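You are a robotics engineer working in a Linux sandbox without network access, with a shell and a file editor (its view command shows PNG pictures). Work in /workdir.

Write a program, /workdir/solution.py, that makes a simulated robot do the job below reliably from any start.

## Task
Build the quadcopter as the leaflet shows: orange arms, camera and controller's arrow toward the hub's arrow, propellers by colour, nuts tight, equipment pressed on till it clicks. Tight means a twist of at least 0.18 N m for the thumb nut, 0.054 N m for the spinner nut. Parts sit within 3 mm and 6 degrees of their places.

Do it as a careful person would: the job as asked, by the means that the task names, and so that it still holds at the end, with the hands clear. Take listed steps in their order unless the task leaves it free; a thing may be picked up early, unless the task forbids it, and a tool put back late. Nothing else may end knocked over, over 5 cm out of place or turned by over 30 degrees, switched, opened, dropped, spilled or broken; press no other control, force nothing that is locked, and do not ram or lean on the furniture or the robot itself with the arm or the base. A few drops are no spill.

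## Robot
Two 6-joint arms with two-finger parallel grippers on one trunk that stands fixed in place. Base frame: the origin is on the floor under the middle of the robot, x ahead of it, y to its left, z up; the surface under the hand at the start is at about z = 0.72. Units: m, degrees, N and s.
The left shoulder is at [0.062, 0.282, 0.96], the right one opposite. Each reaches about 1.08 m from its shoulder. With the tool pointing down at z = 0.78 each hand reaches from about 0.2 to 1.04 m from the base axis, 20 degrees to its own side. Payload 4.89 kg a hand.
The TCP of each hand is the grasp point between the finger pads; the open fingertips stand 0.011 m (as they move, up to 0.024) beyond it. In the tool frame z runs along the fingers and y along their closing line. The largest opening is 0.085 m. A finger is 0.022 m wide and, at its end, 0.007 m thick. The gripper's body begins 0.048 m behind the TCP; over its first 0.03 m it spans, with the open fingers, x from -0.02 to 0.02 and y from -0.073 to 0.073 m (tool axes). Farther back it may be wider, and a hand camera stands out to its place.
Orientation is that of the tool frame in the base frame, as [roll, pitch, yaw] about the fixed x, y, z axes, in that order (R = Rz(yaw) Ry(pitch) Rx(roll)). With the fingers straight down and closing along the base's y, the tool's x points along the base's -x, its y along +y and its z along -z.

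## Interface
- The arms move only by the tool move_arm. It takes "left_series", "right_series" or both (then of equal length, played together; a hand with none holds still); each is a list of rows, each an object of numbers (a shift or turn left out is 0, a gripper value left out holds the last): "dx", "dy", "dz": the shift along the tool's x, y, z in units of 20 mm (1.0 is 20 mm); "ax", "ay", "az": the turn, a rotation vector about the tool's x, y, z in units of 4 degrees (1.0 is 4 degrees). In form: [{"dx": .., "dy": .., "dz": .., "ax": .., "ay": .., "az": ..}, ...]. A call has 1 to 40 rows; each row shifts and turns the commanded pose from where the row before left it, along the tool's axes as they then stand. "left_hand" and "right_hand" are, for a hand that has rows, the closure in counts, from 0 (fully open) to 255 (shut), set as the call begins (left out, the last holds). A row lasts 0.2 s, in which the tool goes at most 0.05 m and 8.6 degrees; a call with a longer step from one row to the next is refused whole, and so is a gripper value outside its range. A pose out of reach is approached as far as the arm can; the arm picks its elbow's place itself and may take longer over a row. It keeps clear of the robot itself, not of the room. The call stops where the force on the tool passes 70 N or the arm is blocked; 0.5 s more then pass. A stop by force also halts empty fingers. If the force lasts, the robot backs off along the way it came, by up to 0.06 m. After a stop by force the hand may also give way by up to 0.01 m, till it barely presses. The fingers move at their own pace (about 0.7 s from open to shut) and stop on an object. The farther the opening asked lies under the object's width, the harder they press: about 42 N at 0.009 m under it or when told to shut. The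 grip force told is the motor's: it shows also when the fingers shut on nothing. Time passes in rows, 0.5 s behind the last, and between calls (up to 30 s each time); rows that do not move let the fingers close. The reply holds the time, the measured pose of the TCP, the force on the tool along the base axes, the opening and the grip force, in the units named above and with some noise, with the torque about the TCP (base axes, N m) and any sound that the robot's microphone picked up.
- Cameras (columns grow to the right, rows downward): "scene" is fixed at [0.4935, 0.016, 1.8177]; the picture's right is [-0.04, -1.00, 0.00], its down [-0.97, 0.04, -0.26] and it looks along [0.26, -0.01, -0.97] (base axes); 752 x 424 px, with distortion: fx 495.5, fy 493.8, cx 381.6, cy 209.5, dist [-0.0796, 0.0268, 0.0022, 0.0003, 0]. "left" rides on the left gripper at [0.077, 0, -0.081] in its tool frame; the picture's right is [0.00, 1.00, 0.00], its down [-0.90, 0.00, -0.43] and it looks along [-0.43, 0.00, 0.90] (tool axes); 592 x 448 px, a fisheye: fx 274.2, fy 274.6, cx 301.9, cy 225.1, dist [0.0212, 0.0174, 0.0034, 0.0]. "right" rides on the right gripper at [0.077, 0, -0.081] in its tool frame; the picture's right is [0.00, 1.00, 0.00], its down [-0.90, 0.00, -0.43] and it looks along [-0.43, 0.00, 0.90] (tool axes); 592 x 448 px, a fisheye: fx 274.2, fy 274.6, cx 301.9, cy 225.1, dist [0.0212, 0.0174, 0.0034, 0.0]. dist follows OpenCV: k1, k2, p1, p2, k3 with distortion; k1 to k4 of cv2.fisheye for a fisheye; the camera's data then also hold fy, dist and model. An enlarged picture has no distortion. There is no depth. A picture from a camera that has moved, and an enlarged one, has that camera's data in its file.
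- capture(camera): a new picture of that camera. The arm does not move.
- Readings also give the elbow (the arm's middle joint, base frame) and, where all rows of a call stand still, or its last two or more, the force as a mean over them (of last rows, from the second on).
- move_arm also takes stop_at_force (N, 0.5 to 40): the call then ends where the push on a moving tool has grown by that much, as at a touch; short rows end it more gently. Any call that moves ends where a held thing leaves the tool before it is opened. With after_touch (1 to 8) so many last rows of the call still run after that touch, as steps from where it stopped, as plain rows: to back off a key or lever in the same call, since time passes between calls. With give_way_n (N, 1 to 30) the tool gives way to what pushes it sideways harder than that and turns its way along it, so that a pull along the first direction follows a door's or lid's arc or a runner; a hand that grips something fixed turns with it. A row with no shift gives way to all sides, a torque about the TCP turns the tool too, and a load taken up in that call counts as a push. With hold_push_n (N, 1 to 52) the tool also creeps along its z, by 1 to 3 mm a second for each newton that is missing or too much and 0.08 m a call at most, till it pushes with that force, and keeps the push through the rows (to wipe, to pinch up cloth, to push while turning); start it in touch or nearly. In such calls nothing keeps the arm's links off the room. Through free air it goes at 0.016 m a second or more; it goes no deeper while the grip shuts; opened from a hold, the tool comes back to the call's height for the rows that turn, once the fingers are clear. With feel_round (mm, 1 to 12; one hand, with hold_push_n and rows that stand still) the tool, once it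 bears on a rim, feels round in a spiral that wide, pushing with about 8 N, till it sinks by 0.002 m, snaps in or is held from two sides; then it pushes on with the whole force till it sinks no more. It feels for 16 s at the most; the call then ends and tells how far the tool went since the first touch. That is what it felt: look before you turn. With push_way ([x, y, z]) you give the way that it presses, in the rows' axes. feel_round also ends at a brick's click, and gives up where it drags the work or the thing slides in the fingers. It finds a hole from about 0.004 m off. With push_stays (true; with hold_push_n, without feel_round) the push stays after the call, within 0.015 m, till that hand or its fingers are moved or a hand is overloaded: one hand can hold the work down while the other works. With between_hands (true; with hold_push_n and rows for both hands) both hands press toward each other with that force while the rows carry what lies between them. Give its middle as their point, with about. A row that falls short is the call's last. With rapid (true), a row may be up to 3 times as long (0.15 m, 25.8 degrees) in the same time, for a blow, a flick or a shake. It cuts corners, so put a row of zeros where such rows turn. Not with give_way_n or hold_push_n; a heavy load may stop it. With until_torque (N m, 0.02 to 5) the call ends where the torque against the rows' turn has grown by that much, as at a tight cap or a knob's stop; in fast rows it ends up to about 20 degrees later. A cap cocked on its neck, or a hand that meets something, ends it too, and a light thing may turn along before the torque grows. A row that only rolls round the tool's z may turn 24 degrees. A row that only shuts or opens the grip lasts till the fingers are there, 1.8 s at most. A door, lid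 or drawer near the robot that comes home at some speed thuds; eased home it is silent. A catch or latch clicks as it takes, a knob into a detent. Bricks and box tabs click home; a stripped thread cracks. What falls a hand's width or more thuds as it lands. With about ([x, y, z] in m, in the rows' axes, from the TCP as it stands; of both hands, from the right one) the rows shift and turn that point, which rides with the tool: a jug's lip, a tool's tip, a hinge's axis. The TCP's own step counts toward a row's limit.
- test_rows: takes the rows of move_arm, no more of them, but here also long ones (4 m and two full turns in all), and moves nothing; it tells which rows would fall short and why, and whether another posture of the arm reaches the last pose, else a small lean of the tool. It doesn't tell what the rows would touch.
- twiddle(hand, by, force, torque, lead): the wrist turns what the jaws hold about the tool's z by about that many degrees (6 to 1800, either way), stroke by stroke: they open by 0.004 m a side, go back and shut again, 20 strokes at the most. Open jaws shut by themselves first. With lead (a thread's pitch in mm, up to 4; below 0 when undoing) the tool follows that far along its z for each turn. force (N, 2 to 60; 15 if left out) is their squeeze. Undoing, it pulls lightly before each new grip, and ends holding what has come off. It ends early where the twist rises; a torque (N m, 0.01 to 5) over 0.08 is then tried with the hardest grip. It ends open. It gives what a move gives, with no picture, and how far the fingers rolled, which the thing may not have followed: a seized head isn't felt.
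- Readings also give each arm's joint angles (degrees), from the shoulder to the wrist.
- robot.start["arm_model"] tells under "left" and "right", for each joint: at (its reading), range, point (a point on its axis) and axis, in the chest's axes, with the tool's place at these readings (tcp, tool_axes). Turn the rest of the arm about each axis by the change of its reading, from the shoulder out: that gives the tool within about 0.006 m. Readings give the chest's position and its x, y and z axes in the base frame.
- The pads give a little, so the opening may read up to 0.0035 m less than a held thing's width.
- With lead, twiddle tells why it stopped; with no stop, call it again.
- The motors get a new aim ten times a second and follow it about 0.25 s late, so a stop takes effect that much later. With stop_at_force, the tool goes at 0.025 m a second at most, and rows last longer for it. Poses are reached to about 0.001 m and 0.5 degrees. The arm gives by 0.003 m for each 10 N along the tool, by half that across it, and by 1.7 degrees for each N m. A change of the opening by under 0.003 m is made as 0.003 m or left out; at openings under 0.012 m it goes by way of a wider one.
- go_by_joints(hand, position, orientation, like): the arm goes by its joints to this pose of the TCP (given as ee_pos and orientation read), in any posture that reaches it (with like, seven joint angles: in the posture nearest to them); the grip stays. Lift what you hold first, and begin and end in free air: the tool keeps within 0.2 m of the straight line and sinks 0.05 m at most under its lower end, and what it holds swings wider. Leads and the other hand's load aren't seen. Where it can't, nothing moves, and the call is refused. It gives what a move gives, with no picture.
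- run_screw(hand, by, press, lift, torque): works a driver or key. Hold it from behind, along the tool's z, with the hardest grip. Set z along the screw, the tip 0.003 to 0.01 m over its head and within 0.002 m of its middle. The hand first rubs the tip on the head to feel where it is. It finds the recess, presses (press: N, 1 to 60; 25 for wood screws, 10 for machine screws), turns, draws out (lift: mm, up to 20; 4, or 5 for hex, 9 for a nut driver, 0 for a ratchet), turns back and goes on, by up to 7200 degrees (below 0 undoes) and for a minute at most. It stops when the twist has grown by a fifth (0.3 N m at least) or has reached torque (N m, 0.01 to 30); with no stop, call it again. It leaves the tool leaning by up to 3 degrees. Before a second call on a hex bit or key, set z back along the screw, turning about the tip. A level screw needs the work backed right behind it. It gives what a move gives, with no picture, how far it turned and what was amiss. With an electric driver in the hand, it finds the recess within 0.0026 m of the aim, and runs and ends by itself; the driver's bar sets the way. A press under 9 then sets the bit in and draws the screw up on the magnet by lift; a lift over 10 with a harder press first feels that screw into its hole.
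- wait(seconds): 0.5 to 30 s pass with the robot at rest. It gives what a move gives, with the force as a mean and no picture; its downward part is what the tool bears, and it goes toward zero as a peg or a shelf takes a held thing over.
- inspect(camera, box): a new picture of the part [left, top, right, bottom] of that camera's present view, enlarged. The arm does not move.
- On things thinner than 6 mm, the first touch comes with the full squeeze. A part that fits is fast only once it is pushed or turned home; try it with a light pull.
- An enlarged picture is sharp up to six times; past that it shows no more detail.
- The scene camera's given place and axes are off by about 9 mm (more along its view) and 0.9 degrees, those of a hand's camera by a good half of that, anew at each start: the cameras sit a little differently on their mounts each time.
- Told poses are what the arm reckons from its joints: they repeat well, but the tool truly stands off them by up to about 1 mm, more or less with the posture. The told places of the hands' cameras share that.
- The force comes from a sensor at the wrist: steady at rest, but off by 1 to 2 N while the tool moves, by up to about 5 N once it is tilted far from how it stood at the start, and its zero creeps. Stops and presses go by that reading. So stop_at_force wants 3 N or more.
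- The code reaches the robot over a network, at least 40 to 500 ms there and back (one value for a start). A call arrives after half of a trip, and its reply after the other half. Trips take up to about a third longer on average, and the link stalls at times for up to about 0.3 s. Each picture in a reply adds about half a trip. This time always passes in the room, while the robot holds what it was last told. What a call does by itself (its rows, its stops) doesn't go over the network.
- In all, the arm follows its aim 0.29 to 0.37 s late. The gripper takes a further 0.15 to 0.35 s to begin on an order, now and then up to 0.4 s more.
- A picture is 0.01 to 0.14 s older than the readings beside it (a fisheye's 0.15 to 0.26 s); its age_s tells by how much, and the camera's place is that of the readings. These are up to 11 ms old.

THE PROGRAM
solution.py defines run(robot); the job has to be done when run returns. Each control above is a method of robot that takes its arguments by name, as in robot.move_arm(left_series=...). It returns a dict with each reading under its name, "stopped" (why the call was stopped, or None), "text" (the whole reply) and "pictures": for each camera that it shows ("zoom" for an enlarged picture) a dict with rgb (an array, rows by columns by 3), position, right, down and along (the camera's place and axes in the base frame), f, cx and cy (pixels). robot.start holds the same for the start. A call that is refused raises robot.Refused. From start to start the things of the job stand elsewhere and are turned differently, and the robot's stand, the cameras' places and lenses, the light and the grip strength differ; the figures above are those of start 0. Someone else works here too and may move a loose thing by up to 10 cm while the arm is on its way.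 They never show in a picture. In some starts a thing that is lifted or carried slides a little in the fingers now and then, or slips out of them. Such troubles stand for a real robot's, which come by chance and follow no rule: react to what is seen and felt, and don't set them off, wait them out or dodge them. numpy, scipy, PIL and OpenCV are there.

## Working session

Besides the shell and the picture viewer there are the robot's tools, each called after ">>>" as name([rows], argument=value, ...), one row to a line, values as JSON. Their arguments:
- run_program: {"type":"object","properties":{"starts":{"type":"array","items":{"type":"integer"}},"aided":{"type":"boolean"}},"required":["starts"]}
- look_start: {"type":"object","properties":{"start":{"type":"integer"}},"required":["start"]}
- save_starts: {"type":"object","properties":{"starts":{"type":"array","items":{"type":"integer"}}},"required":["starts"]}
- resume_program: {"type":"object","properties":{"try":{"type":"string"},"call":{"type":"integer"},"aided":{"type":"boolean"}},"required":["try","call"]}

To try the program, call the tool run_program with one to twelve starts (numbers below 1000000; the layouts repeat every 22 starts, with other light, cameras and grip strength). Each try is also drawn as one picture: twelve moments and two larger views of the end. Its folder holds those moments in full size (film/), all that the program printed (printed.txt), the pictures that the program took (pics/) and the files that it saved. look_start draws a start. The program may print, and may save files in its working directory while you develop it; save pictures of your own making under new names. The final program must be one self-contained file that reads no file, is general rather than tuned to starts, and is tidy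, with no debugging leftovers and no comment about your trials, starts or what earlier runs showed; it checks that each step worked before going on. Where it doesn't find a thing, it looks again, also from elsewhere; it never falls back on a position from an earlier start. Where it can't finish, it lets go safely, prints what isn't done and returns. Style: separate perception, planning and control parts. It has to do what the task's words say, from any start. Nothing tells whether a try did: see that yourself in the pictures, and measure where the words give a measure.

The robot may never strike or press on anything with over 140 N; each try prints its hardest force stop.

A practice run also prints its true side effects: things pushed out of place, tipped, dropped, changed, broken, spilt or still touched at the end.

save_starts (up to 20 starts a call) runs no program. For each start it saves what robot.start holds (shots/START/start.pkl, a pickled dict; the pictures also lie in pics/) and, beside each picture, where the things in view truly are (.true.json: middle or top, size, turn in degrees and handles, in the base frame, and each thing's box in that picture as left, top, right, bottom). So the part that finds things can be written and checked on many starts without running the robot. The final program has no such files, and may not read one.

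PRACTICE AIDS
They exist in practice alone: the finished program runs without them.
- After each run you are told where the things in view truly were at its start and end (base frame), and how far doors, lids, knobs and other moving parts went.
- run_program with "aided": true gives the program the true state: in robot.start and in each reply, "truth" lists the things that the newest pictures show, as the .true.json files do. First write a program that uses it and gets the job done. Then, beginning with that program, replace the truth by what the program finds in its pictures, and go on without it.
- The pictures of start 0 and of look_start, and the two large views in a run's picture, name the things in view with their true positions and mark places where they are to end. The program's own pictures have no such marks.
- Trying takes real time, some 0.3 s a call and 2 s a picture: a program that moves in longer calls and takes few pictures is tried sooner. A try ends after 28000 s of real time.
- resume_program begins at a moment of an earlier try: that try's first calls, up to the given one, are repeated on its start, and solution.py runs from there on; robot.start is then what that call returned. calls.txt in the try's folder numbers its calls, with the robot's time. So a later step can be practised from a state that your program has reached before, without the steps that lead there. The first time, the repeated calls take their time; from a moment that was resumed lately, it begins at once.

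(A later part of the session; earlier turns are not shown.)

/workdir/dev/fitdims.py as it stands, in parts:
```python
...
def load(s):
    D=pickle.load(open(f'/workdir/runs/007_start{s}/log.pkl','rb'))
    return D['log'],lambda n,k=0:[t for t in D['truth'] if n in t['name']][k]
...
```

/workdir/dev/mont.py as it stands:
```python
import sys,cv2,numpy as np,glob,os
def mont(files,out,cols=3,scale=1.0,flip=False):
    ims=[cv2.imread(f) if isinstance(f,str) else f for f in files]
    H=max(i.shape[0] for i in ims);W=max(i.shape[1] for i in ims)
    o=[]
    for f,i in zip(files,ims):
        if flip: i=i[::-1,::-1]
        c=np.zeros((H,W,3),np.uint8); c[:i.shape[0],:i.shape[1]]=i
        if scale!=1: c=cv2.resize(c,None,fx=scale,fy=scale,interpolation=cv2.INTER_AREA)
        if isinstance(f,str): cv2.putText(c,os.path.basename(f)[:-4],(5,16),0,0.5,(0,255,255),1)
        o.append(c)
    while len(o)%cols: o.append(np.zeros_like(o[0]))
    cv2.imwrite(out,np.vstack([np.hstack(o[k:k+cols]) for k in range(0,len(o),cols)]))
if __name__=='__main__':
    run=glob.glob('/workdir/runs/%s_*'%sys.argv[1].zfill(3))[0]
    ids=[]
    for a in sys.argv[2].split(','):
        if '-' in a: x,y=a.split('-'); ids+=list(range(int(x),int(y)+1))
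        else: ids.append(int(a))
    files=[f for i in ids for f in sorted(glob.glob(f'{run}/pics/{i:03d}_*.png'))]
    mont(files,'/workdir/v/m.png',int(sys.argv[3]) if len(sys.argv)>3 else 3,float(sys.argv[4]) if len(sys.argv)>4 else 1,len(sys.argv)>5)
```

```bash
cd /workdir; cat src/c_view.py; cat dev/core.py; cat dev/models.py
```

```text
# ======================================================================================
# Perception: pictures, edges and pose fitting
# ======================================================================================

def to_lab(rgb):
    """Lightness and colour, weighted so that shadows count for less than a change of colour."""
    return cv2.cvtColor(np.asarray(rgb, np.float32) / 255, cv2.COLOR_RGB2Lab) * np.float32([1, 1.6, 1.6])


LAB = to_lab([list(COLOURS.values())])[0]


def sample(image, pixels):
    flat = np.float32(pixels).reshape(-1, 2)
    padded = np.zeros((-(-len(flat) // 1024) * 1024, 2), np.float32)
    padded[:len(flat)] = flat
    found = cv2.remap(image, padded.reshape(-1, 1024, 2), None, cv2.INTER_LINEAR, borderMode=cv2.BORDER_REPLICATE)
    return found.reshape((-1,) + image.shape[2:])[:len(flat)].reshape(pixels.shape[:-1] + image.shape[2:])


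class View:
    """A picture with its lens and its camera's pose (axes: right, down, along)."""

    def __init__(self, picture, camera, blockers=()):
        self.rgb = np.asarray(picture['rgb'])
        self.camera, self.blockers = camera, list(blockers)
        self.f = np.array([picture['f'], picture.get('fy', picture['f'])])
        self.centre = np.array([picture['cx'], picture['cy']])
        self.fisheye = np.asarray(picture['dist']) if picture.get('model') == 'fisheye' else None
        self.size = np.array(self.rgb.shape[1::-1])
        self.lab = cv2.GaussianBlur(to_lab(self.rgb), (0, 0), 0.7)

    @property
    def origin(self):
        return self.camera[:3, 3]

    def bend(self, angle):
        return angle * np.polyval(np.r_[self.fisheye[::-1], 1.0], angle ** 2)

    def project(self, points):
        P = carry(inverse(self.camera), points)
        if self.fisheye is None:
            return P[..., :2] / np.maximum(P[..., 2:], 1e-4) * self.f + self.centre
        r = np.maximum(np.linalg.norm(P[..., :2], axis=-1, keepdims=True), 1e-9)
        return P[..., :2] / r * self.bend(np.arctan2(r, P[..., 2:])) * self.f + self.centre

    def rays(self, pixels):
        m = (np.asarray(pixels, float) - self.centre) / self.f
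        if self.fisheye is None:
            local = unit(np.concatenate([m, np.ones_like(m[..., :1])], -1))
        else:
            angles = np.linspace(0, 1.6, 400)
            a = np.interp(np.linalg.norm(m, axis=-1, keepdims=True), self.bend(angles), angles)
            local = np.concatenate([unit(m) * np.sin(a), np.cos(a)], -1)
        return local @ self.camera[:3, :3].T

    def on_level(self, pixels, z):
        rays = self.rays(pixels)
        return self.origin + rays * (z - self.origin[2]) / np.minimum(rays[..., 2:], -1e-3)

    def inside(self, pixels, margin=3):
        ok = ((pixels >= margin) & (pixels <= self.size - 1 - margin)).all(-1)
        if self.fisheye is not None:
            ok &= np.linalg.norm((pixels - self.centre) / self.f, axis=-1) < 1.08
        return ok

    def pixel_size(self, point):
        """The length that one pixel covers at a point."""
        way = np.asarray(point) - self.origin
        across = unit(np.cross(way, self.camera[:3, 0])) * MM
        return MM / length(self.project(point + across) - self.project(point))


class Outline:
    """Points on the edges of a placed shape that a view shows, and the picture's edges near them."""

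    def __init__(self, view, shape, T, others=(), spacing=4.0):
        self.view = view
        eye = carry(inverse(T), view.origin)
        a, b = shape.points[shape.ends[:, 0]], shape.points[shape.ends[:, 1]]
        facing = (shape.sides * (eye - a)[:, None]).sum(2) > 0
        edges = np.nonzero((facing[:, 0] != facing[:, 1]) | (facing[:, 0] & shape.sharp))[0]
        spans = np.linalg.norm(view.project(carry(T, a[edges])) - view.project(carry(T, b[edges])), axis=1)
        run = np.r_[0, np.cumsum(np.minimum(spans, 900))]
        marks = np.arange(spacing / 2, run[-1], spacing)
        k = np.searchsorted(run, marks) - 1
        edge, share = edges[k], ((marks - run[k]) / (run[k + 1] - run[k]))[:, None]
        local = a[edge] * (1 - share) + b[edge] * share
        shown = view.inside(view.project(carry(T, local)), 5)
        edge, share, local = edge[shown], share[shown], local[shown]

        points = carry(T, local)
        sight = points - view.origin
        depth = np.linalg.norm(sight, axis=1)
        along = unit(b[edge] - a[edge]) @ T[:3, :3].T
        pixel = view.pixel_size(carry(T, shape.middle))
        aside = unit(np.cross(along, sight)) * pixel * 1.2
        bodies = [(shape, T)] + list(others) + view.blockers
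        far, colour, normal, owner = (np.stack(np.split(m, 2)) for m in cast(
            bodies, view.origin, unit(np.vstack([sight - aside, sight + aside]))))
        far = np.minimum(far, 9.0)
        own = ((owner == 0) & (abs(far - depth) < 7 * pixel + 0.3 * MM)).any(0)
        free = far.min(0) > depth - 7 * pixel - 0.3 * MM
        painted = colour[0] != colour[1]
        folded = ((normal[0] * normal[1]).sum(1) < 0.8) | (abs(far[0] - far[1]) > 12 * pixel + MM)
        keep = own & free & (painted | folded)

        self.edge, self.share, self.local = edge[keep], share[keep], local[keep]
        self.pixels = view.project(points[keep])
        tangent = unit(view.project(points[keep] + along[keep] * 1e-4) - self.pixels)
        self.normal = tangent[:, ::-1] * [1, -1]
        self.normal *= np.sign(((view.project(points[keep] + aside[keep]) - self.pixels) * self.normal).sum(1))[:, None]
        self.colours, self.owners = colour[:, keep], owner[:, keep]
        self.weight = np.where(painted[keep], 1.0, 0.4)
        self.found = self.strength = None

    def __len__(self):
        return len(self.local)

    def response(self, reach, step=1.0):
        """How much the picture looks like each edge, at offsets across it."""
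        offsets = np.arange(-reach - 2 * step, reach + 2.5 * step, step)
        line = self.pixels[:, None] + self.normal[:, None] * offsets[None, :, None]
        tangent = (self.normal[:, ::-1] * [1, -1])[:, None]
        profile = sum(sample(self.view.lab, line + k * tangent) for k in (-1.2, 0, 1.2)) / 3
        slope = (profile[:, 2:] - profile[:, :-2]) / (2 * step)
        size = np.linalg.norm(slope, axis=2)
        change = LAB[self.colours[1]] - LAB[self.colours[0]]
        sure = np.clip(np.linalg.norm(change, axis=1) / 40, 0, 1) * (self.colours != COLOUR['steel']).all(0)
        agree = (slope * unit(change)[:, None]).sum(2) / (size + 1e-6)
        return offsets[1:-1], size * (1 - 0.45 * sure[:, None] * (1 - agree)) * self.view.inside(line[:, 1:-1], 1)

    def search(self, reach):
        """Keeps the three best edges of the picture across each point."""
        offsets, r = self.response(max(reach, 2), 0.5 if reach <= 4 else 1.0)
        left, mid, right = r[:, :-2], r[:, 1:-1], r[:, 2:]
        peaks = np.where((mid > left) & (mid >= right) & (mid > 1.2), mid, 0)
        best = np.argsort(-peaks, axis=1)[:, :3]
        l, m, r = (np.take_along_axis(v, best, 1) for v in (left, mid, right))
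        fine = np.clip(0.5 * (l - r) / np.minimum(l - 2 * m + r, -1e-6), -0.5, 0.5)
        self.found = offsets[1:-1][best] + fine * (offsets[1] - offsets[0])
        peak = np.take_along_axis(peaks, best, 1)
        self.strength = peak / (peak + 4) * np.sqrt(peak / (peak[:, :1] + 1e-6))

    def across(self, T, camera=None):
        """How far each point lies across its edge from where it was sampled."""
        points = carry(T if camera is None else self.view.camera @ inverse(camera) @ T, self.local)
        return ((self.view.project(points) - self.pixels) * self.normal).sum(1)

    def match(self, at, spread):
        """The miss of each point to its likeliest picture edge, and a weight for it."""
        miss = at[:, None] - self.found
        weight = self.strength / (1 + (miss / spread) ** 2) ** 2
        best = weight.argmax(1)[:, None]
        return np.take_along_axis(miss, best, 1)[:, 0], np.take_along_axis(weight, best, 1)[:, 0] * self.weight


def settle(outlines, place, slack, spread, start, rounds=5):
    """Robust least squares for the unknowns x; place(x, k) gives outline k's pose and camera.

    slack is each unknown's spread about zero.  Gives x and its covariance.
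    """
    x, n = np.array(start, float), len(slack)
    slopes = [np.stack([(o.across(*place(x + 1e-5 * e, k)) - o.across(*place(x, k))) / 1e-5 for e in np.eye(n)], 1)
              for k, o in enumerate(outlines)]
    for r in range(rounds):
        H, g = np.diag(1 / np.square(slack)), x / np.square(slack)
        for k, (o, J) in enumerate(zip(outlines, slopes)):
            miss, weight = o.match(o.across(*place(x, k)), spread * (1.6 - 0.9 * r / (rounds - 1)))
            weight = weight / (4 * max(spread, 1.0) ** 2)
            H, g = H + J.T @ (J * weight[:, None]), g + J.T @ (weight * miss)
        x = x - np.linalg.solve(H, g)
    return x, np.linalg.inv(H)
import glob,os,pickle,sys,json,time
for _f in sorted(glob.glob('/workdir/src/*.py')):
    exec(compile(open(_f).read(),_f,'exec'))
sys.path.insert(0,'/workdir/dev')
from mont import mont
np.set_printoptions(suppress=True,precision=3,linewidth=200)
def told(pic):
    R=np.stack([pic['right'],pic['down'],pic['along']],1); u,_,v=np.linalg.svd(R)
    return pose(u@v,pic['position'])
def draw(view,shape,T,others=(),im=None,col=(0,0,255),sp=3):
    im=view.rgb[:,:,::-1].copy() if im is None else im
    o=Outline(view,shape,T,others,sp)
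    for u in o.pixels: 
        x,y=np.round(u).astype(int); im[y,x]=col
    return im
from core import *
def hub(d):
    top=d['top']; S=[prism([(i*a,j*b) for a,b in ((d['a'],d['b']),(d['b'],d['a'])) for i in(-1,1) for j in (-1,1)],top-d['th'],top,'dark')]
    for r in (d['r1'],d['r2']):
        for i in (-1,1):
            for j in (-1,1):
                S.append(lathe([(d['pr'],top),(d['pr'],top+d['ph']-d['pc']),(d['pt'],top+d['ph'])],'black',i*r*.70711,j*r*.70711))
                S.append(lathe([(d['pt'],top+d['ph']-.2),(d['pt'],top+d['ph']+.03)],'steel',i*r*.70711,j*r*.70711))
    S.append(lathe([(d['kr'],top),(d['kr'],top+d['kh']-d['kc']),(d['kt'],top+d['kh'])],'brass',0,d['ky']))
    S.append(lathe([(d['sr'],top),(d['sr'],top+d['s0'])],'black'))
    S.append(lathe([(d['sr'],top+d['s0']),(d['sr'],top+d['sh']-1.5),(d['st'],top+d['sh'])],'steel'))
    S.append(prism(mirrored([(d['ax0'],d['ay']),(d['ax1'],0)]),top-.1,top+.2,'orange'))
    return Shape(S)
HUB=dict(top=19,th=4,a=55.43,b=22.96,r1=28,r2=46,pr=2.45,ph=9.2,pc=2,pt=1.3,kr=2.93,kh=19,kc=2.5,kt=1.8,ky=36,sr=2.9,s0=11.2,sh=28,st=2,ax0=33.9,ax1=52.2,ay=11.1)
def arm(d,col='orange'):
    m=d['m'];w=d['w'];e=-d['e']
    S=[prism(mirrored([(e,w-d['ch']),(e+d['ch'],w),(m,w)]),d['z0'],d['z1'],col),
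       lathe([(d['pr'],d['z0']),(d['pr'],d['z1'])],col,m),
       lathe([(d['f0'],d['fz']),(d['f1'],d['z0'])],col,m), lathe([(d['fr'],0),(d['fr'],d['fz'])],'black',m),
       lathe([(d['br'],d['z1']),(d['br'],d['b0'])],'steel',m),lathe([(d['br'],d['b0']),(d['br'],d['b1'])],'black',m),
       lathe([(d['br'],d['b1']),(d['br'],d['b2'])],'steel',m), hole(d['ir'],d['b2'],m),
       lathe([(d['dr'],d['b2']),(d['dr'],d['b3'])],'steel',m),
       lathe([(d['sr'],d['b3']),(d['sr'],d['sh']-1.5),(d['st'],d['sh'])],'steel',m),
       hole(d['hr'],d['z1'],0),hole(d['hr'],d['z1'],18)]
    for y,c in ((d['wy'],'yellow'),(0,'black'),(-d['wy'],'red')): S.append(block(d['w0'],m-12,y-d['wy']/2,y+d['wy']/2,d['z1'],d['z1']+d['wh'],c))
    return Shape(S)
ARM=dict(m=97,w=9,e=10,ch=2,z0=19,z1=29,pr=14.5,f0=6,f1=9,fz=2,fr=7,br=13,b0=32,b1=42,b2=46,ir=11.3,dr=7.5,b3=48,sr=2.5,sh=71,st=1.6,hr=3,wy=2,w0=39,wh=1.2)
def frame(x,a,b,t,h,top):
    return [block(x-a-t,x+a+t,s*b,s*(b+t),top,top+h,'dark') for s in (-1,1)]+[block(x+s*a,x+s*(a+t),-b,b,top,top+h,'dark') for s in(-1,1)]
def deck(d):
    t=d['t'];w=d['w']
    S=[prism(mirrored([(d['xf'],d['yf']),(d['xf2'],w),(-d['xr2'],w),(-d['xr'],d['yr'])]),0,t,'grey'),
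       prism(mirrored([(d['xb'],w),(d['xa'],d['W']),(-d['xa'],d['W']),(-d['xb'],w)]),0,t,'grey'),hole(d['hr'],t),hole(d['kr'],t,0,36),
       lathe([(d['pr'],t),(d['pr'],d['ph']-2),(d['pt'],d['ph'])],'dark',-d['px'])]
    S+=frame(d['fx'],d['fa'],d['fa'],d['ft'],d['fh'],t)+frame(d['cx'],d['ca'],d['cb'],d['ct'],d['ch'],t)+frame(-d['bx'],d['ba'],d['bb'],d['bt'],d['bh'],t)
    return Shape(S)
DECK=dict(t=4,w=24,xf=98,yf=18,xf2=92,xr2=88,xr=112,yr=12,xb=48,xa=22,W=48,hr=3.5,kr=3.5,pr=3,ph=16,pt=1.8,px=99,fx=44.5,fa=15,ft=3.5,fh=4,cx=82,ca=10,cb=11.5,ct=3,ch=4,bx=53,ba=28.6,bb=15.6,bt=3.3,bh=4)
def thumb(d): return Shape([lathe([(d['r'],0),(d['r'],d['h']-d['c']),(d['rt'],d['h'])],'brass'),hole(d['hr'],d['h'])])
THUMB=dict(r=13,h=13,c=1.2,rt=11.8,hr=3.3)
def controller(d): return Shape([stack([(d['a'],d['a'],0),(d['a'],d['a'],d['h0']),(d['at'],d['at'],d['h'])],'purple'),prism(mirrored([(d['x0'],d['y']),(d['x1'],0)]),d['h']-.1,d['h']+.2,'white')])
CONTROLLER=dict(a=14,h0=13,at=12.5,h=15,x0=1,x1=10,y=6)
def battery(d): return Shape([stack([(d['a'],d['b'],0),(d['a'],d['b'],d['h'])],'yellow'),stack([(d['s'],d['sb'],0),(d['s'],d['sb'],d['sh'])],'dark')])
BATTERY=dict(a=28,b=15,h=22,s=7,sb=15.3,sh=22.3)
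def camera(d): return Shape([stack([(d['a'],d['b'],0),(d['a'],d['b'],d['h'])],'red'),lathe([(d['r'],d['a']),(d['r'],d['l'])],'black').moved(shift(0,0,d['z']*MM)@turn(Y,90))])
CAMERA=dict(a=9,b=11,h=22,r=7,l=20,z=12)
def canopy(d): return Shape([stack([(d['a'],d['b'],0),(d['a'],d['b'],d['h0']),(d['at'],d['bt'],d['h'])],'blue'),stack([(d['s'],d['sb'],d['h']-.1),(d['s'],d['sb'],d['h']+.2)],'white')])
CANOPY=dict(a=43,b=22,h0=20,at=34,bt=13,h=28,s=25,sb=3.5)
def mast(d): return Shape([lathe([(d['r'],0),(d['r'],d['h0'])],'black'),lathe([(d['rs'],d['h0']),(d['rs'],d['h1'])],'black'),lathe([(d['rc'],d['h1']),(d['rc'],d['h2']),(d['rt'],d['h'])],'white')])
MAST=dict(r=10,h0=14,rs=4,h1=41,rc=16,h2=50,rt=11,h=53)
def prop(d,hand=1,col='white'):
    S=[lathe([(d['r'],0),(d['r'],d['h'])],col),hole(d['hr'],d['h'])]
    for s in (-1,1):
        P=[]
        for r,k in ((7,0),(17,1),(30,2),(47,3),(58,4),(63.5,5)):
            for j in (-1,1): P.append((s*r,s*j*d[f'w{k}'],d['z']+hand*j*d[f'w{k}']*d['tw']))
        P=np.array(P); S.append(Solid(np.vstack([P-[0,0,.5],P+[0,0,.5]])*MM,col))
    return Shape(S)
PROP=dict(r=8,h=11,hr=3,z=6,tw=0.0,w0=3.5,w1=7.5,w2=9,w3=7.5,w4=4.3,w5=1.2)
def spinner(d): return Shape([lathe([(d['r'],0),(d['r'],d['h0'])],'steel'),lathe([(d['r0'],d['h0']),(d['r1'],d['h1']),(d['r2'],d['h2']),(d['rt'],d['h'])],'steel'),lathe([(d['hr'],-.03),(d['hr'],.2)],'black')])
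SPINNER=dict(r=10,h0=10.5,r0=9.5,r1=9,h1=14,r2=7,h2=18,rt=3,h=23,hr=2.8)
def finger(d):
    S=[]
    for s in (-1,1):
        o=mirrored([(d['tip']-37.5,d['w']),(d['tip']-d['c'],d['w']),(d['tip']-d['c']*.3,d['w']-d['c']*.3),(d['tip'],d['w']-d['c'])])
        S.append(Solid([(b*MM,s*y*MM,a*MM) for a,b in o for y in (d['y'],d['y']+d['t'])],'black'))
    return Shape(S)
```

```bash
cd /workdir; cat dev/fitdims.py dev/fit2.py dev/lib.py dev/kin0.py dev/mont.py; cat solution.py
```

```text
from models import *
CAMT=pose(np.array([[0,1,0],[-0.9028,0,-0.4301],[-0.4301,0,0.9028]]).T,(0.077,0,-0.0813))
def shiftsearch(view,shape,T,R=40):
    o=Outline(view,shape,T,spacing=5)
    gx=cv2.Sobel(cv2.GaussianBlur(view.lab,(0,0),1.5),-1,1,0)/8; gy=cv2.Sobel(cv2.GaussianBlur(view.lab,(0,0),1.5),-1,0,1)/8
    g=np.arange(-R,R+1,2); S=np.stack(np.meshgrid(g,g),-1).reshape(-1,2)
    px=np.clip(np.round(o.pixels[None]+S[:,None]).astype(int),0,591)
    r=np.linalg.norm(gx[px[...,1],px[...,0]]*o.normal[None,:,0,None]+gy[px[...,1],px[...,0]]*o.normal[None,:,1,None],axis=2)
    s=(r/(r+4)*o.weight).sum(1); b=S[s.argmax()]
    c=carry(T,shape.middle); u=view.project(c)
    return shift(view.origin+view.rays(u+b)*length(c-view.origin)-c)@T
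def fit1(view,shape,T,slack=(3e-3,)*3+(0.02,)*3):
    c=carry(T,shape.middle); x=np.zeros(6); pl=lambda x,k=0:(about(c,nudge(x))@T,None)
    for reach in (10,6,3):
        o=Outline(view,shape,pl(x)[0]); o.search(reach); x,_=settle([o],pl,np.array(slack),reach/2.5,x)
    return pl(x)[0]
def load(s):
    D=pickle.load(open(f'/workdir/runs/007_start{s}/log.pkl','rb'))
    return D['log'],lambda n,k=0:[t for t in D['truth'] if n in t['name']][k]
def joint(model,d,groups,free,rounds=(10,6,4,3,3),per=(0.6e-3,)*3+(0.001,)*3,verbose=True):
    """groups: list of dict(views,T,slack); each view gets own small camera error"""
    d=dict(d); keys=[k for k in d if k in free] if free is not None else list(d)
    d0=dict(d)
    for reach in rounds:
        shape=model(d); dP=[(model({**d,k:d[k]+0.01}).points-shape.points)/0.01 for k in keys]
        n=len(keys)+sum(6+6*len(g['views']) for g in groups); rows=[]; at=len(keys); prior=np.zeros(n); x0=np.zeros(n)
        prior[:at]=1/1.5**2; x0[:at]=[d[k]-d0[k] for k in keys]
        for g in groups:
            ga=at; at+=6; prior[ga:ga+6]=1/np.square(g['slack']); x0[ga:ga+6]=g.setdefault('x',np.zeros(6)); T=g['T']; c=T[:3,3]
            for v in g['views']:
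                if not hasattr(v,'x'): v.x=np.zeros(6)
                o=Outline(v,shape,T); o.search(reach); J=np.zeros((len(o),n)); loc=o.local.copy(); a0=o.across(T)
                for i in range(len(keys)):
                    e=shape.ends[o.edge]; o.local=loc+0.01*(dP[i][e[:,0]]*(1-o.share)+dP[i][e[:,1]]*o.share); J[:,i]=(o.across(T)-a0)/0.01
                o.local=loc
                for i,e in enumerate(np.eye(6)):
                    J[:,ga+i]=(o.across(about(c,nudge(e*1e-5))@T)-a0)/1e-5
                    J[:,at+i]=(o.across(T,v.camera@nudge(e*1e-5))-a0)/1e-5
                prior[at:at+6]=1/np.square(per); x0[at:at+6]=v.x; rows.append((o,J,v,at)); at+=6
        x=np.zeros(n)
        for r in range(6):
            H=np.diag(prior); gr=prior*(x+x0); ms=[]
            for o,J,v,_ in rows:
                m,w=o.match(J@x,reach/2.5*(1.6-0.18*r)); w=w/4; H=H+J.T@(J*w[:,None]); gr=gr+J.T@(w*m); ms.append(abs(m[w>0.03]))
            x-=np.linalg.solve(H,gr)
        for i,k in enumerate(keys): d[k]+=x[i]
        at=len(keys)
        for g in groups:
            g['T']=about(g['T'][:3,3],nudge(x[at:at+6]))@g['T']; g['x']=g['x']+x[at:at+6]; at+=6
            for v in g['views']: v.camera=v.camera@nudge(x[at:at+6]); v.x=v.x+x[at:at+6]; at+=6
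    sd=np.sqrt(np.diag(np.linalg.inv(H)))
    if verbose: print('med miss px',np.median(np.concatenate(ms)).round(2),', '.join(f"{k}={d[k]:.2f}"+('?' if sd[i]>0.3 else '') for i,k in enumerate(keys)))
    return d
def handeye(pairs,prior=True):
    """pairs: (told camera, T_obj_in_cam); solve correction and object pose"""
    from scipy.optimize import least_squares
    T0=pairs[0][0]@pairs[0][1]
    def res(x):
        T=T0@nudge(x[6:]); r=[]
        for C,M in pairs:
            E=inverse(T)@C@nudge(x[:6])@M; r+=list(E[:3,3]*1000)+list(rotation_vector(E)*3)
        return np.array(r)
    s=least_squares(res,np.zeros(12),x_scale=1e-3); return s.x[:6],T0@nudge(s.x[6:]),res(s.x).reshape(-1,6)
if __name__=='__main__':
    d=HUB; groups=[]; meta=[]
    for s in (7,6,2):
        log,T=load(s); t=T('hub'); T0=shift(*t['centre'][:2],0.72)@turn(Z,t['yaw']-90)
        for l in log:
            if l['tag']!='hub': continue
            v=View(l['pic'],told(l['pic'])); T1=fit1(v,hub(d),shiftsearch(v,hub(d),T0))
            groups.append(dict(views=[v],T=T1,slack=(5e-3,)*3+(0.03,)*3)); meta.append((s,l,T0))
    d=joint(hub,d,groups,[k for k in d if k not in('top','a')],rounds=(12,8,6,4,3,3),per=(1e-6,)*6)
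    mont([draw(g['views'][0],hub(d),g['T']) for g in groups[:6]],'/workdir/v/m.png',3)
    for s in (7,6,2):
        for h in ('left','right'):
            G=[(g,m) for g,m in zip(groups,meta) if m[0]==s and m[1]['hand']==h]
            for mode in ('cam','tcp'):
                pairs=[(told(m[1]['pic']) if mode=='cam' else pose(m[1]['pose'][1],m[1]['pose'][0])@CAMT,inverse(g['views'][0].camera)@g['T']) for g,m in G]
                x,T,r=handeye(pairs); print(s,h,mode,x[:3]*1000,np.degrees(x[3:]),'obj',(T[:3,3]-G[0][1][2][:3,3])*1000,'rms',r.std(0))
from fitdims import *
def score(view,shape,T):
    o=Outline(view,shape,T); o.search(3); m,w=o.match(np.zeros(len(o)),1.0); return w.sum()/o.weight.sum()
def calibrate(log,T0):
    out={}
    for h in ('left','right'):
        pairs=[]
        for l in log:
            if l['tag']!='hub' or l['hand']!=h: continue
            C=pose(l['pose'][1],l['pose'][0])@CAMT; v=View(l['pic'],C); sh=hub(HUB)
            c=[fit1(v,sh,shiftsearch(v,sh,shift(C[:3,2]*k)@T0,50),(8e-3,)*3+(0.02,)*3) for k in (-0.012,0,0.012)]
            pairs.append((C,inverse(C)@max(c,key=lambda T:score(v,sh,T))))
        x,T,r=handeye(pairs); out[h]=CAMT@nudge(x); print(h,x[:3]*1000,np.degrees(x[3:]),(T[:3,3]-T0[:3,3])*1000,r.std(0))
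    return out
if __name__=='__main__':
    cal={}
    for s in (7,6,2):
        log,T=load(s); t=T('hub'); cal[s]=calibrate(log,shift(*t['centre'][:2],0.72)@turn(Z,t['yaw']-90))
    pickle.dump(cal,open('cal.pkl','wb'))
import numpy as np, cv2, pickle, os
from scipy.spatial.transform import Rotation as Rot
def rpy(o): return Rot.from_euler('xyz',o,degrees=True).as_matrix()
def Rz(a): return Rot.from_euler('z',a,degrees=True).as_matrix()
def Ry(a): return Rot.from_euler('y',a,degrees=True).as_matrix()
def Rx(a): return Rot.from_euler('x',a,degrees=True).as_matrix()
DOWN=np.diag([-1.,1,-1])
def down(yaw=0,pitch=0): return Rz(yaw)@Ry(pitch)@DOWN
CAM=np.array([0.077,0,-0.081]); ALONG=np.array([-0.4305,0,0.9026])
class Bot:
    def __init__(s,robot):
        s.r=robot; s.last=dict(robot.start); s.n=0
    def upd(s,r):
        s.last.update({k:v for k,v in r.items()}); return r
    def pose(s,h): return np.array(s.last[h+'_ee_pos']), rpy(s.last[h+'_orientation'])
    def rows(s,p0,R0,p1,R1,step=0.045,ang=8.0,n=None):
        rv=Rot.from_matrix(R0.T@R1).as_rotvec(degrees=True)
        n=n or max(1,int(np.ceil(max(np.linalg.norm(p1-p0)/step,np.linalg.norm(rv)/ang))))
        out=[];R=R0;dR=Rot.from_rotvec(rv/n,degrees=True).as_matrix()
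        for i in range(n):
            d=R.T@(p1-p0)/n/0.02; a=rv/n/4
            out.append(dict(dx=d[0],dy=d[1],dz=d[2],ax=a[0],ay=a[1],az=a[2])); R=R@dR
        return [{k:float(v) for k,v in r.items()} for r in out]
    def go(s,h,p,R=None,grip=None,step=0.045,ang=8.0,**kw):
        p0,R0=s.pose(h); R=R0 if R is None else R
        rows=s.rows(p0,R0,np.array(p,float),R,step,ang)
        while rows:
            a={h+'_series':rows[:40]}; rows=rows[40:]
            if grip is not None: a[h+'_hand']=grip
            r=s.upd(s.r.move_arm(**a,**kw))
            if r['stopped']: print('STOP',r['stopped']); break
        return r
    def grip(s,h,g,n=1): return s.upd(s.r.move_arm(**{h+'_series':[{}]*n,h+'_hand':g}))
    def look_at(s,h,target,R,dist):
        p=np.array(target)-R@(CAM+ALONG*dist); return s.go(h,p,R)
    def zoom(s,h,box): return s.r.inspect(camera=h,box=[int(b) for b in box])
    def truth(s,name,k=0): return [t for t in s.r.start['truth'] if name in t['name']][k]
def project(pic,P):
    P=np.atleast_2d(np.asarray(P,float))-np.array(pic['position'])
    x=P@np.array(pic['right']);y=P@np.array(pic['down']);z=P@np.array(pic['along'])
    f=pic['f'];fy=pic.get('fy',f);m=pic.get('model')
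    if m=='fisheye':
        k=pic['dist'];r=np.hypot(x,y);t=np.arctan2(r,z);td=t*(1+k[0]*t**2+k[1]*t**4+k[2]*t**6+k[3]*t**8)
        u=x*td/np.maximum(r,1e-12);v=y*td/np.maximum(r,1e-12)
    else:
        u=x/z;v=y/z
        if m=='radial':
            k1,k2,p1,p2,k3=pic['dist'];r2=u*u+v*v;g=1+k1*r2+k2*r2**2+k3*r2**3
            u,v=u*g+2*p1*u*v+p2*(r2+2*u*u),v*g+p1*(r2+2*v*v)+2*p2*u*v
    return np.stack([f*u+pic['cx'],fy*v+pic['cy']],-1)
def handpic(b,h):
    p,R=b.pose(h); s=b.r.start['pictures'][h]; R0=rpy(b.r.start[h+'_orientation']); p0=np.array(b.r.start[h+'_ee_pos'])
    d=dict(s); d['position']=p+R@R0.T@(s['position']-p0)
    for k in ('right','down','along'): d[k]=R@R0.T@s[k]
    return d
def zoom_at(b,h,P,size):
    pic=handpic(b,h); u,v=project(pic,P)[0]; w=size/np.linalg.norm(np.array(P)-pic['position'])*pic['f']/2
    box=[max(0,u-w*1.32),max(0,v-w),min(592,u+w*1.32),min(448,v+w)]
    return b.zoom(h,box)
import sys; sys.path.insert(0,'/workdir/dev')
from lib import *
import json
class Kin:
    def __init__(s,start,h):
        m=start['arm_model'][h]; u=[0,1,3,4,5,6]
        C=np.array(start['chest axes']).T; c=np.array(start['chest position'])
        s.q0=np.array(m['at'])[u]; s.rng=np.array(m['range'])[u]
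        s.pt=np.array(m['point'])[u]@C.T+c; s.ax=np.array(m['axis'])[u]@C.T; s.ax/=np.linalg.norm(s.ax,axis=1)[:,None]
        s.tcp=C@np.array(m['tcp'])+c; s.R=C@np.array(m['tool_axes']).T
    def fk(s,q):
        R=np.eye(3);t=np.zeros(3);P=[];A=[]
        for i in range(6):
            P.append(R@s.pt[i]+t);A.append(R@s.ax[i])
            Ri=cv2.Rodrigues(s.ax[i]*np.radians(q[i]-s.q0[i]))[0]
            t=t+R@(s.pt[i]-Ri@s.pt[i]);R=R@Ri
        return R@s.tcp+t,R@s.R,np.array(P),np.array(A)
    def ik(s,p,R,q):
        q=np.array(q,float)
        for it in range(60):
            p1,R1,P,A=s.fk(q)
            e=np.r_[p-p1,0.3*cv2.Rodrigues(R@R1.T)[0][:,0]]
            if np.linalg.norm(e)<2e-4: return q
            J=np.vstack([np.cross(A,p1-P).T,0.3*A.T])
            d=np.degrees(np.linalg.solve(J.T@J+1e-5*np.eye(6),J.T@e)); d*=min(1,20/abs(d).max())
            q=q+d; q[:5]=np.clip(q[:5],s.rng[:5,0],s.rng[:5,1]); q[2]=max(q[2],8)
        return None
if __name__=='__main__':
    for st in range(20):
        S=pickle.load(open(f'/workdir/shots/{st}/start.pkl','rb'))
        K={h:Kin(S,h) for h in ('left','right')}
        things={}
        for c in ('scene','left','right'):
            for t in json.load(open(f'/workdir/shots/{st}/pics/000_{c}.true.json'))['things']: things[(t['name'],tuple(t['centre']))]=t
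        out=[]
        for t in things.values():
            best=(99,'')
            for h,k in K.items():
                p=np.array(t['centre']);p[2]=0.745
                az=np.degrees(np.arctan2(*(p-k.pt[0])[1::-1]))
                for tilt in range(0,70,5):
                    if k.ik(p,down(az,-tilt),k.q0) is not None: best=min(best,(tilt,h,round(az))); break
            if best[0]>0: out.append(f"{t['name'].split()[-1]} {t['centre'][:2]} rel{(t['yaw']-90-best[2]+90)%180-90:.0f} tilt{best[0]}{best[1][0]}")
        print(st,np.round(K['left'].pt[0],3),' | '.join(out))
import sys,cv2,numpy as np,glob,os
def mont(files,out,cols=3,scale=1.0,flip=False):
    ims=[cv2.imread(f) if isinstance(f,str) else f for f in files]
    H=max(i.shape[0] for i in ims);W=max(i.shape[1] for i in ims)
    o=[]
    for f,i in zip(files,ims):
        if flip: i=i[::-1,::-1]
        c=np.zeros((H,W,3),np.uint8); c[:i.shape[0],:i.shape[1]]=i
        if scale!=1: c=cv2.resize(c,None,fx=scale,fy=scale,interpolation=cv2.INTER_AREA)
        if isinstance(f,str): cv2.putText(c,os.path.basename(f)[:-4],(5,16),0,0.5,(0,255,255),1)
        o.append(c)
    while len(o)%cols: o.append(np.zeros_like(o[0]))
    cv2.imwrite(out,np.vstack([np.hstack(o[k:k+cols]) for k in range(0,len(o),cols)]))
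if __name__=='__main__':
    run=glob.glob('/workdir/runs/%s_*'%sys.argv[1].zfill(3))[0]
    ids=[]
    for a in sys.argv[2].split(','):
        if '-' in a: x,y=a.split('-'); ids+=list(range(int(x),int(y)+1))
        else: ids.append(int(a))
    files=[f for i in ids for f in sorted(glob.glob(f'{run}/pics/{i:03d}_*.png'))]
    mont(files,'/workdir/v/m.png',int(sys.argv[3]) if len(sys.argv)>3 else 3,float(sys.argv[4]) if len(sys.argv)>4 else 1,len(sys.argv)>5)
import sys; sys.path.insert(0,'/workdir/dev')
from lib import *
from kin0 import Kin
import time
def run(robot):
    b=Bot(robot); t0=time.time(); log=[]
    K={h:Kin(robot.start,h) for h in ('left','right')}
    def keep(tag,h,r):
        log.append(dict(tag=tag,hand=h,pic=list(r['pictures'].values())[0],pose=b.pose(h),poses={k:b.pose(k) for k in K},q=b.last[h+'_joint angles'],width=b.last[h+'_width']))
    def views(h,tag,P,size,vs,d=0.2):
        for yaw,el in vs:
            R=down(yaw,25.5-(90-el))
            tgt=np.array(P)-R@(CAM+ALONG*d)
            q=K[h].ik(tgt,R,K[h].q0)
            if q is None or abs(q[5])>170: continue
            b.go(h,tgt,R); b.grip(h,0)
            keep(tag,h,zoom_at(b,h,P,size))
    h='right'
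    b.go('left',[0.5,0.45,1.0],down())
    views(h,'canopy',b.truth('canopy')['centre'],0.1,[(-40,50),(0,55),(40,50),(75,40)])
    views(h,'nutA',[0.822,-0.243,0.729],0.09,[(-60,60),(0,30),(0,70),(60,60)])
    b.go(h,[0.48,-0.1,0.80],down())
    for g in (0,50,100,130,160,190,205,220,255):
        b.go(h,[0.48,-0.1,0.755],down(),grip=g); r=b.grip(h,g,3)
        if g in (0,100,190,255): keep('finger',h,robot.capture(camera=h)); keep('fingerzoom',h,b.zoom(h,[140,200,460,448]))
        f0=r['right_ft_force']
        r=b.go(h,[0.48,-0.1,0.725],down(),step=0.002,stop_at_force=4)
        r2=b.grip(h,g,3)
        print(g,r['right_width'],r['right_ee_pos'],np.subtract(r['right_ft_force'],f0),'then',r2['right_ee_pos'],np.subtract(r2['right_ft_force'],f0),r['time'])
        if g==100:
            print(r['text'][-700:])
            for k in range(4):
                r=b.upd(robot.move_arm(right_series=[dict(dz=0.05),{},{}])); print(' push',r['right_ee_pos'],np.subtract(r['right_ft_force'],f0))
            for k in range(2):
                r=b.grip(h,g,3); print(' stay',r['right_ee_pos'],np.subtract(r['right_ft_force'],f0))
    b.go(h,[0.6,-0.05,0.95],down(),grip=0)
    for R in (down(0),down(90)):
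        b.go(h,[0.6,-0.1,0.95],R)
        b.look_at('left',[0.6,-0.1,1.03],down(-90,-64.5),0.45); b.grip('left',0)
        keep('hand','left',b.zoom('left',[200,120,400,330]))
    pickle.dump(dict(log=log,truth=robot.start['truth']),open('log.pkl','wb'))
```

View /workdir/start0/pics/000_scene.png

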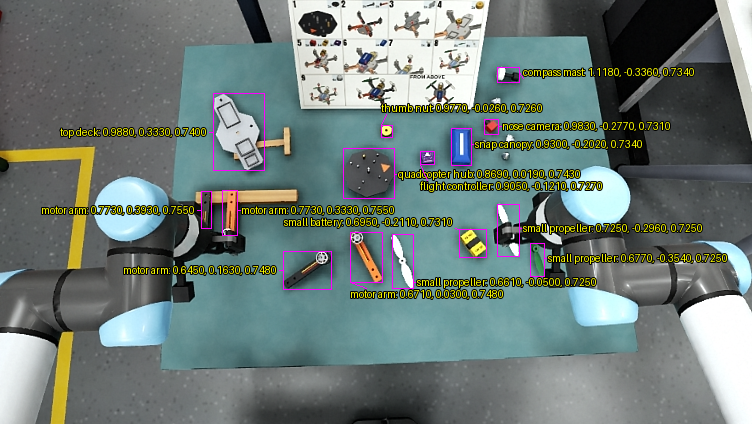

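```bash
cd /workdir; python3 - <<'E'
import pickle,numpy as np,json
np.set_printoptions(suppress=True,precision=4,linewidth=200)
S=pickle.load(open('shots/6/start.pkl','rb'))
print(S.keys())
for h in ('left','right'):
    m=S['arm_model'][h]
    for k,v in m.items(): print(h,k,np.array(v).tolist())
D=pickle.load(open('runs/007_start6/log.pkl','rb'))
for t in D['truth']: print(t['name'],t['centre'],t['yaw'],t.get('tilt'))
E
cat runs/008_start6/calls.txt | head -8; ls runs/008_start6
```

```text
dict_keys(['stopped', 'text', 'time', 'left_ee_pos', 'left_orientation', 'left_ft_force', 'left_ft_torque', 'left_width', 'left_grasp_force', 'left_joint angles', 'left_elbow', 'right_ee_pos', 'right_orientation', 'right_ft_force', 'right_ft_torque', 'right_width', 'right_grasp_force', 'right_joint angles', 'right_elbow', 'chest position', 'chest axes', 'pictures', 'arm_model'])
left at [-2.17, 3.83, 0.0, 101.68, 105.49, 89.99, -2.16]
left range [[-170.0, 170.0], [-95.0, 112.0], [0.0, 0.0], [2.0, 164.0], [-66.0, 273.0], [-170.0, 170.0], [-175.0, 175.0]]
left point [[0.06, 0.42, 0.0], [0.0652, 0.2821, 0.0], [0.0652, 0.2821, 0.0], [0.0887, 0.4141, 0.4241], [0.4661, 0.4284, 0.3192], [0.4709, 0.3015, 0.3192], [0.5708, 0.3053, 0.2191]]
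left axis [[0.0, 0.0, -1.0], [-0.0379, 0.9993, 0.0], [0.0, 0.0, 0.0], [-0.0379, 0.9993, 0.0], [0.0379, -0.9993, 0.0], [0.9993, 0.0379, -0.0005], [0.0005, 0.0002, 1.0]]
left slides [False, False, False, False, False, False, False]
left tcp [0.5707, 0.3052, 0.0771]
left tool_axes [[-1.0, -0.0003, 0.0005], [-0.0003, 1.0, -0.0002], [-0.0005, -0.0002, -1.0]]
right at [-0.81, 25.61, 0.0, 83.39, 109.06, 89.98, -0.76]
right range [[-170.0, 170.0], [-95.0, 112.0], [0.0, 0.0], [2.0, 164.0], [-66.0, 273.0], [-170.0, 170.0], [-175.0, 175.0]]
right point [[0.06, -0.42, 0.0], [0.0619, -0.282, 0.0], [0.0619, -0.282, 0.0], [0.2438, -0.4156, 0.3832], [0.6144, -0.4208, 0.2556], [0.6162, -0.2938, 0.2556], [0.7163, -0.2952, 0.1557]]
right axis [[0.0, 0.0, 1.0], [0.0141, 0.9999, 0.0], [0.0, 0.0, 0.0], [0.0141, 0.9999, 0.0], [-0.0141, -0.9999, 0.0], [-0.9999, 0.0141, -0.001], [0.001, 0.0003, -1.0]]
right slides [False, False, False, False, False, False, False]
right tcp [0.7164, -0.2951, 0.0136]
right tool_axes [[-1.0, 0.0008, -0.001], [0.0008, 1.0, 0.0003], [0.001, 0.0003, -1.0]]
quadcopter hub [0.738, -0.004, 0.743] 2.0 0
motor arm [0.606, 0.054, 0.748] 87.0 11
motor arm [0.438, 0.237, 0.748] 7.0 11
motor arm [0.721, 0.316, 0.755] -175.0 0
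motor arm [0.585, 0.347, 0.748] 70.0 11
top deck [0.885, 0.353, 0.74] 0.0 0
small propeller [0.634, -0.144, 0.725] 133.0 0
small propeller [0.589, -0.318, 0.725] -2.0 0
small propeller [0.621, -0.257, 0.725] -16.0 0
small propeller [0.592, -0.423, 0.725] 153.0 0
thumb nut [0.863, 0.112, 0.726] -108.0 0
flight controller [0.84, -0.148, 0.727] 150.0 0
small battery [0.775, 0.131, 0.731] 23.0 0
nose camera [0.868, -0.281, 0.731] -59.0 0
snap canopy [0.907, -0.449, 0.734] -84.0 0
compass mast [1.032, -0.295, 0.734] 107.0 83
1 1.4 s move_arm
2 3.3 s move_arm
3 4.2 s move_arm
4 4.2 s inspect
5 6.1 s move_arm
6 7.0 s move_arm
7 7.1 s inspect
8 9.0 s move_arm
calls.txt
film
film.png
log.pkl
pics
printed.txt
solution.py
```

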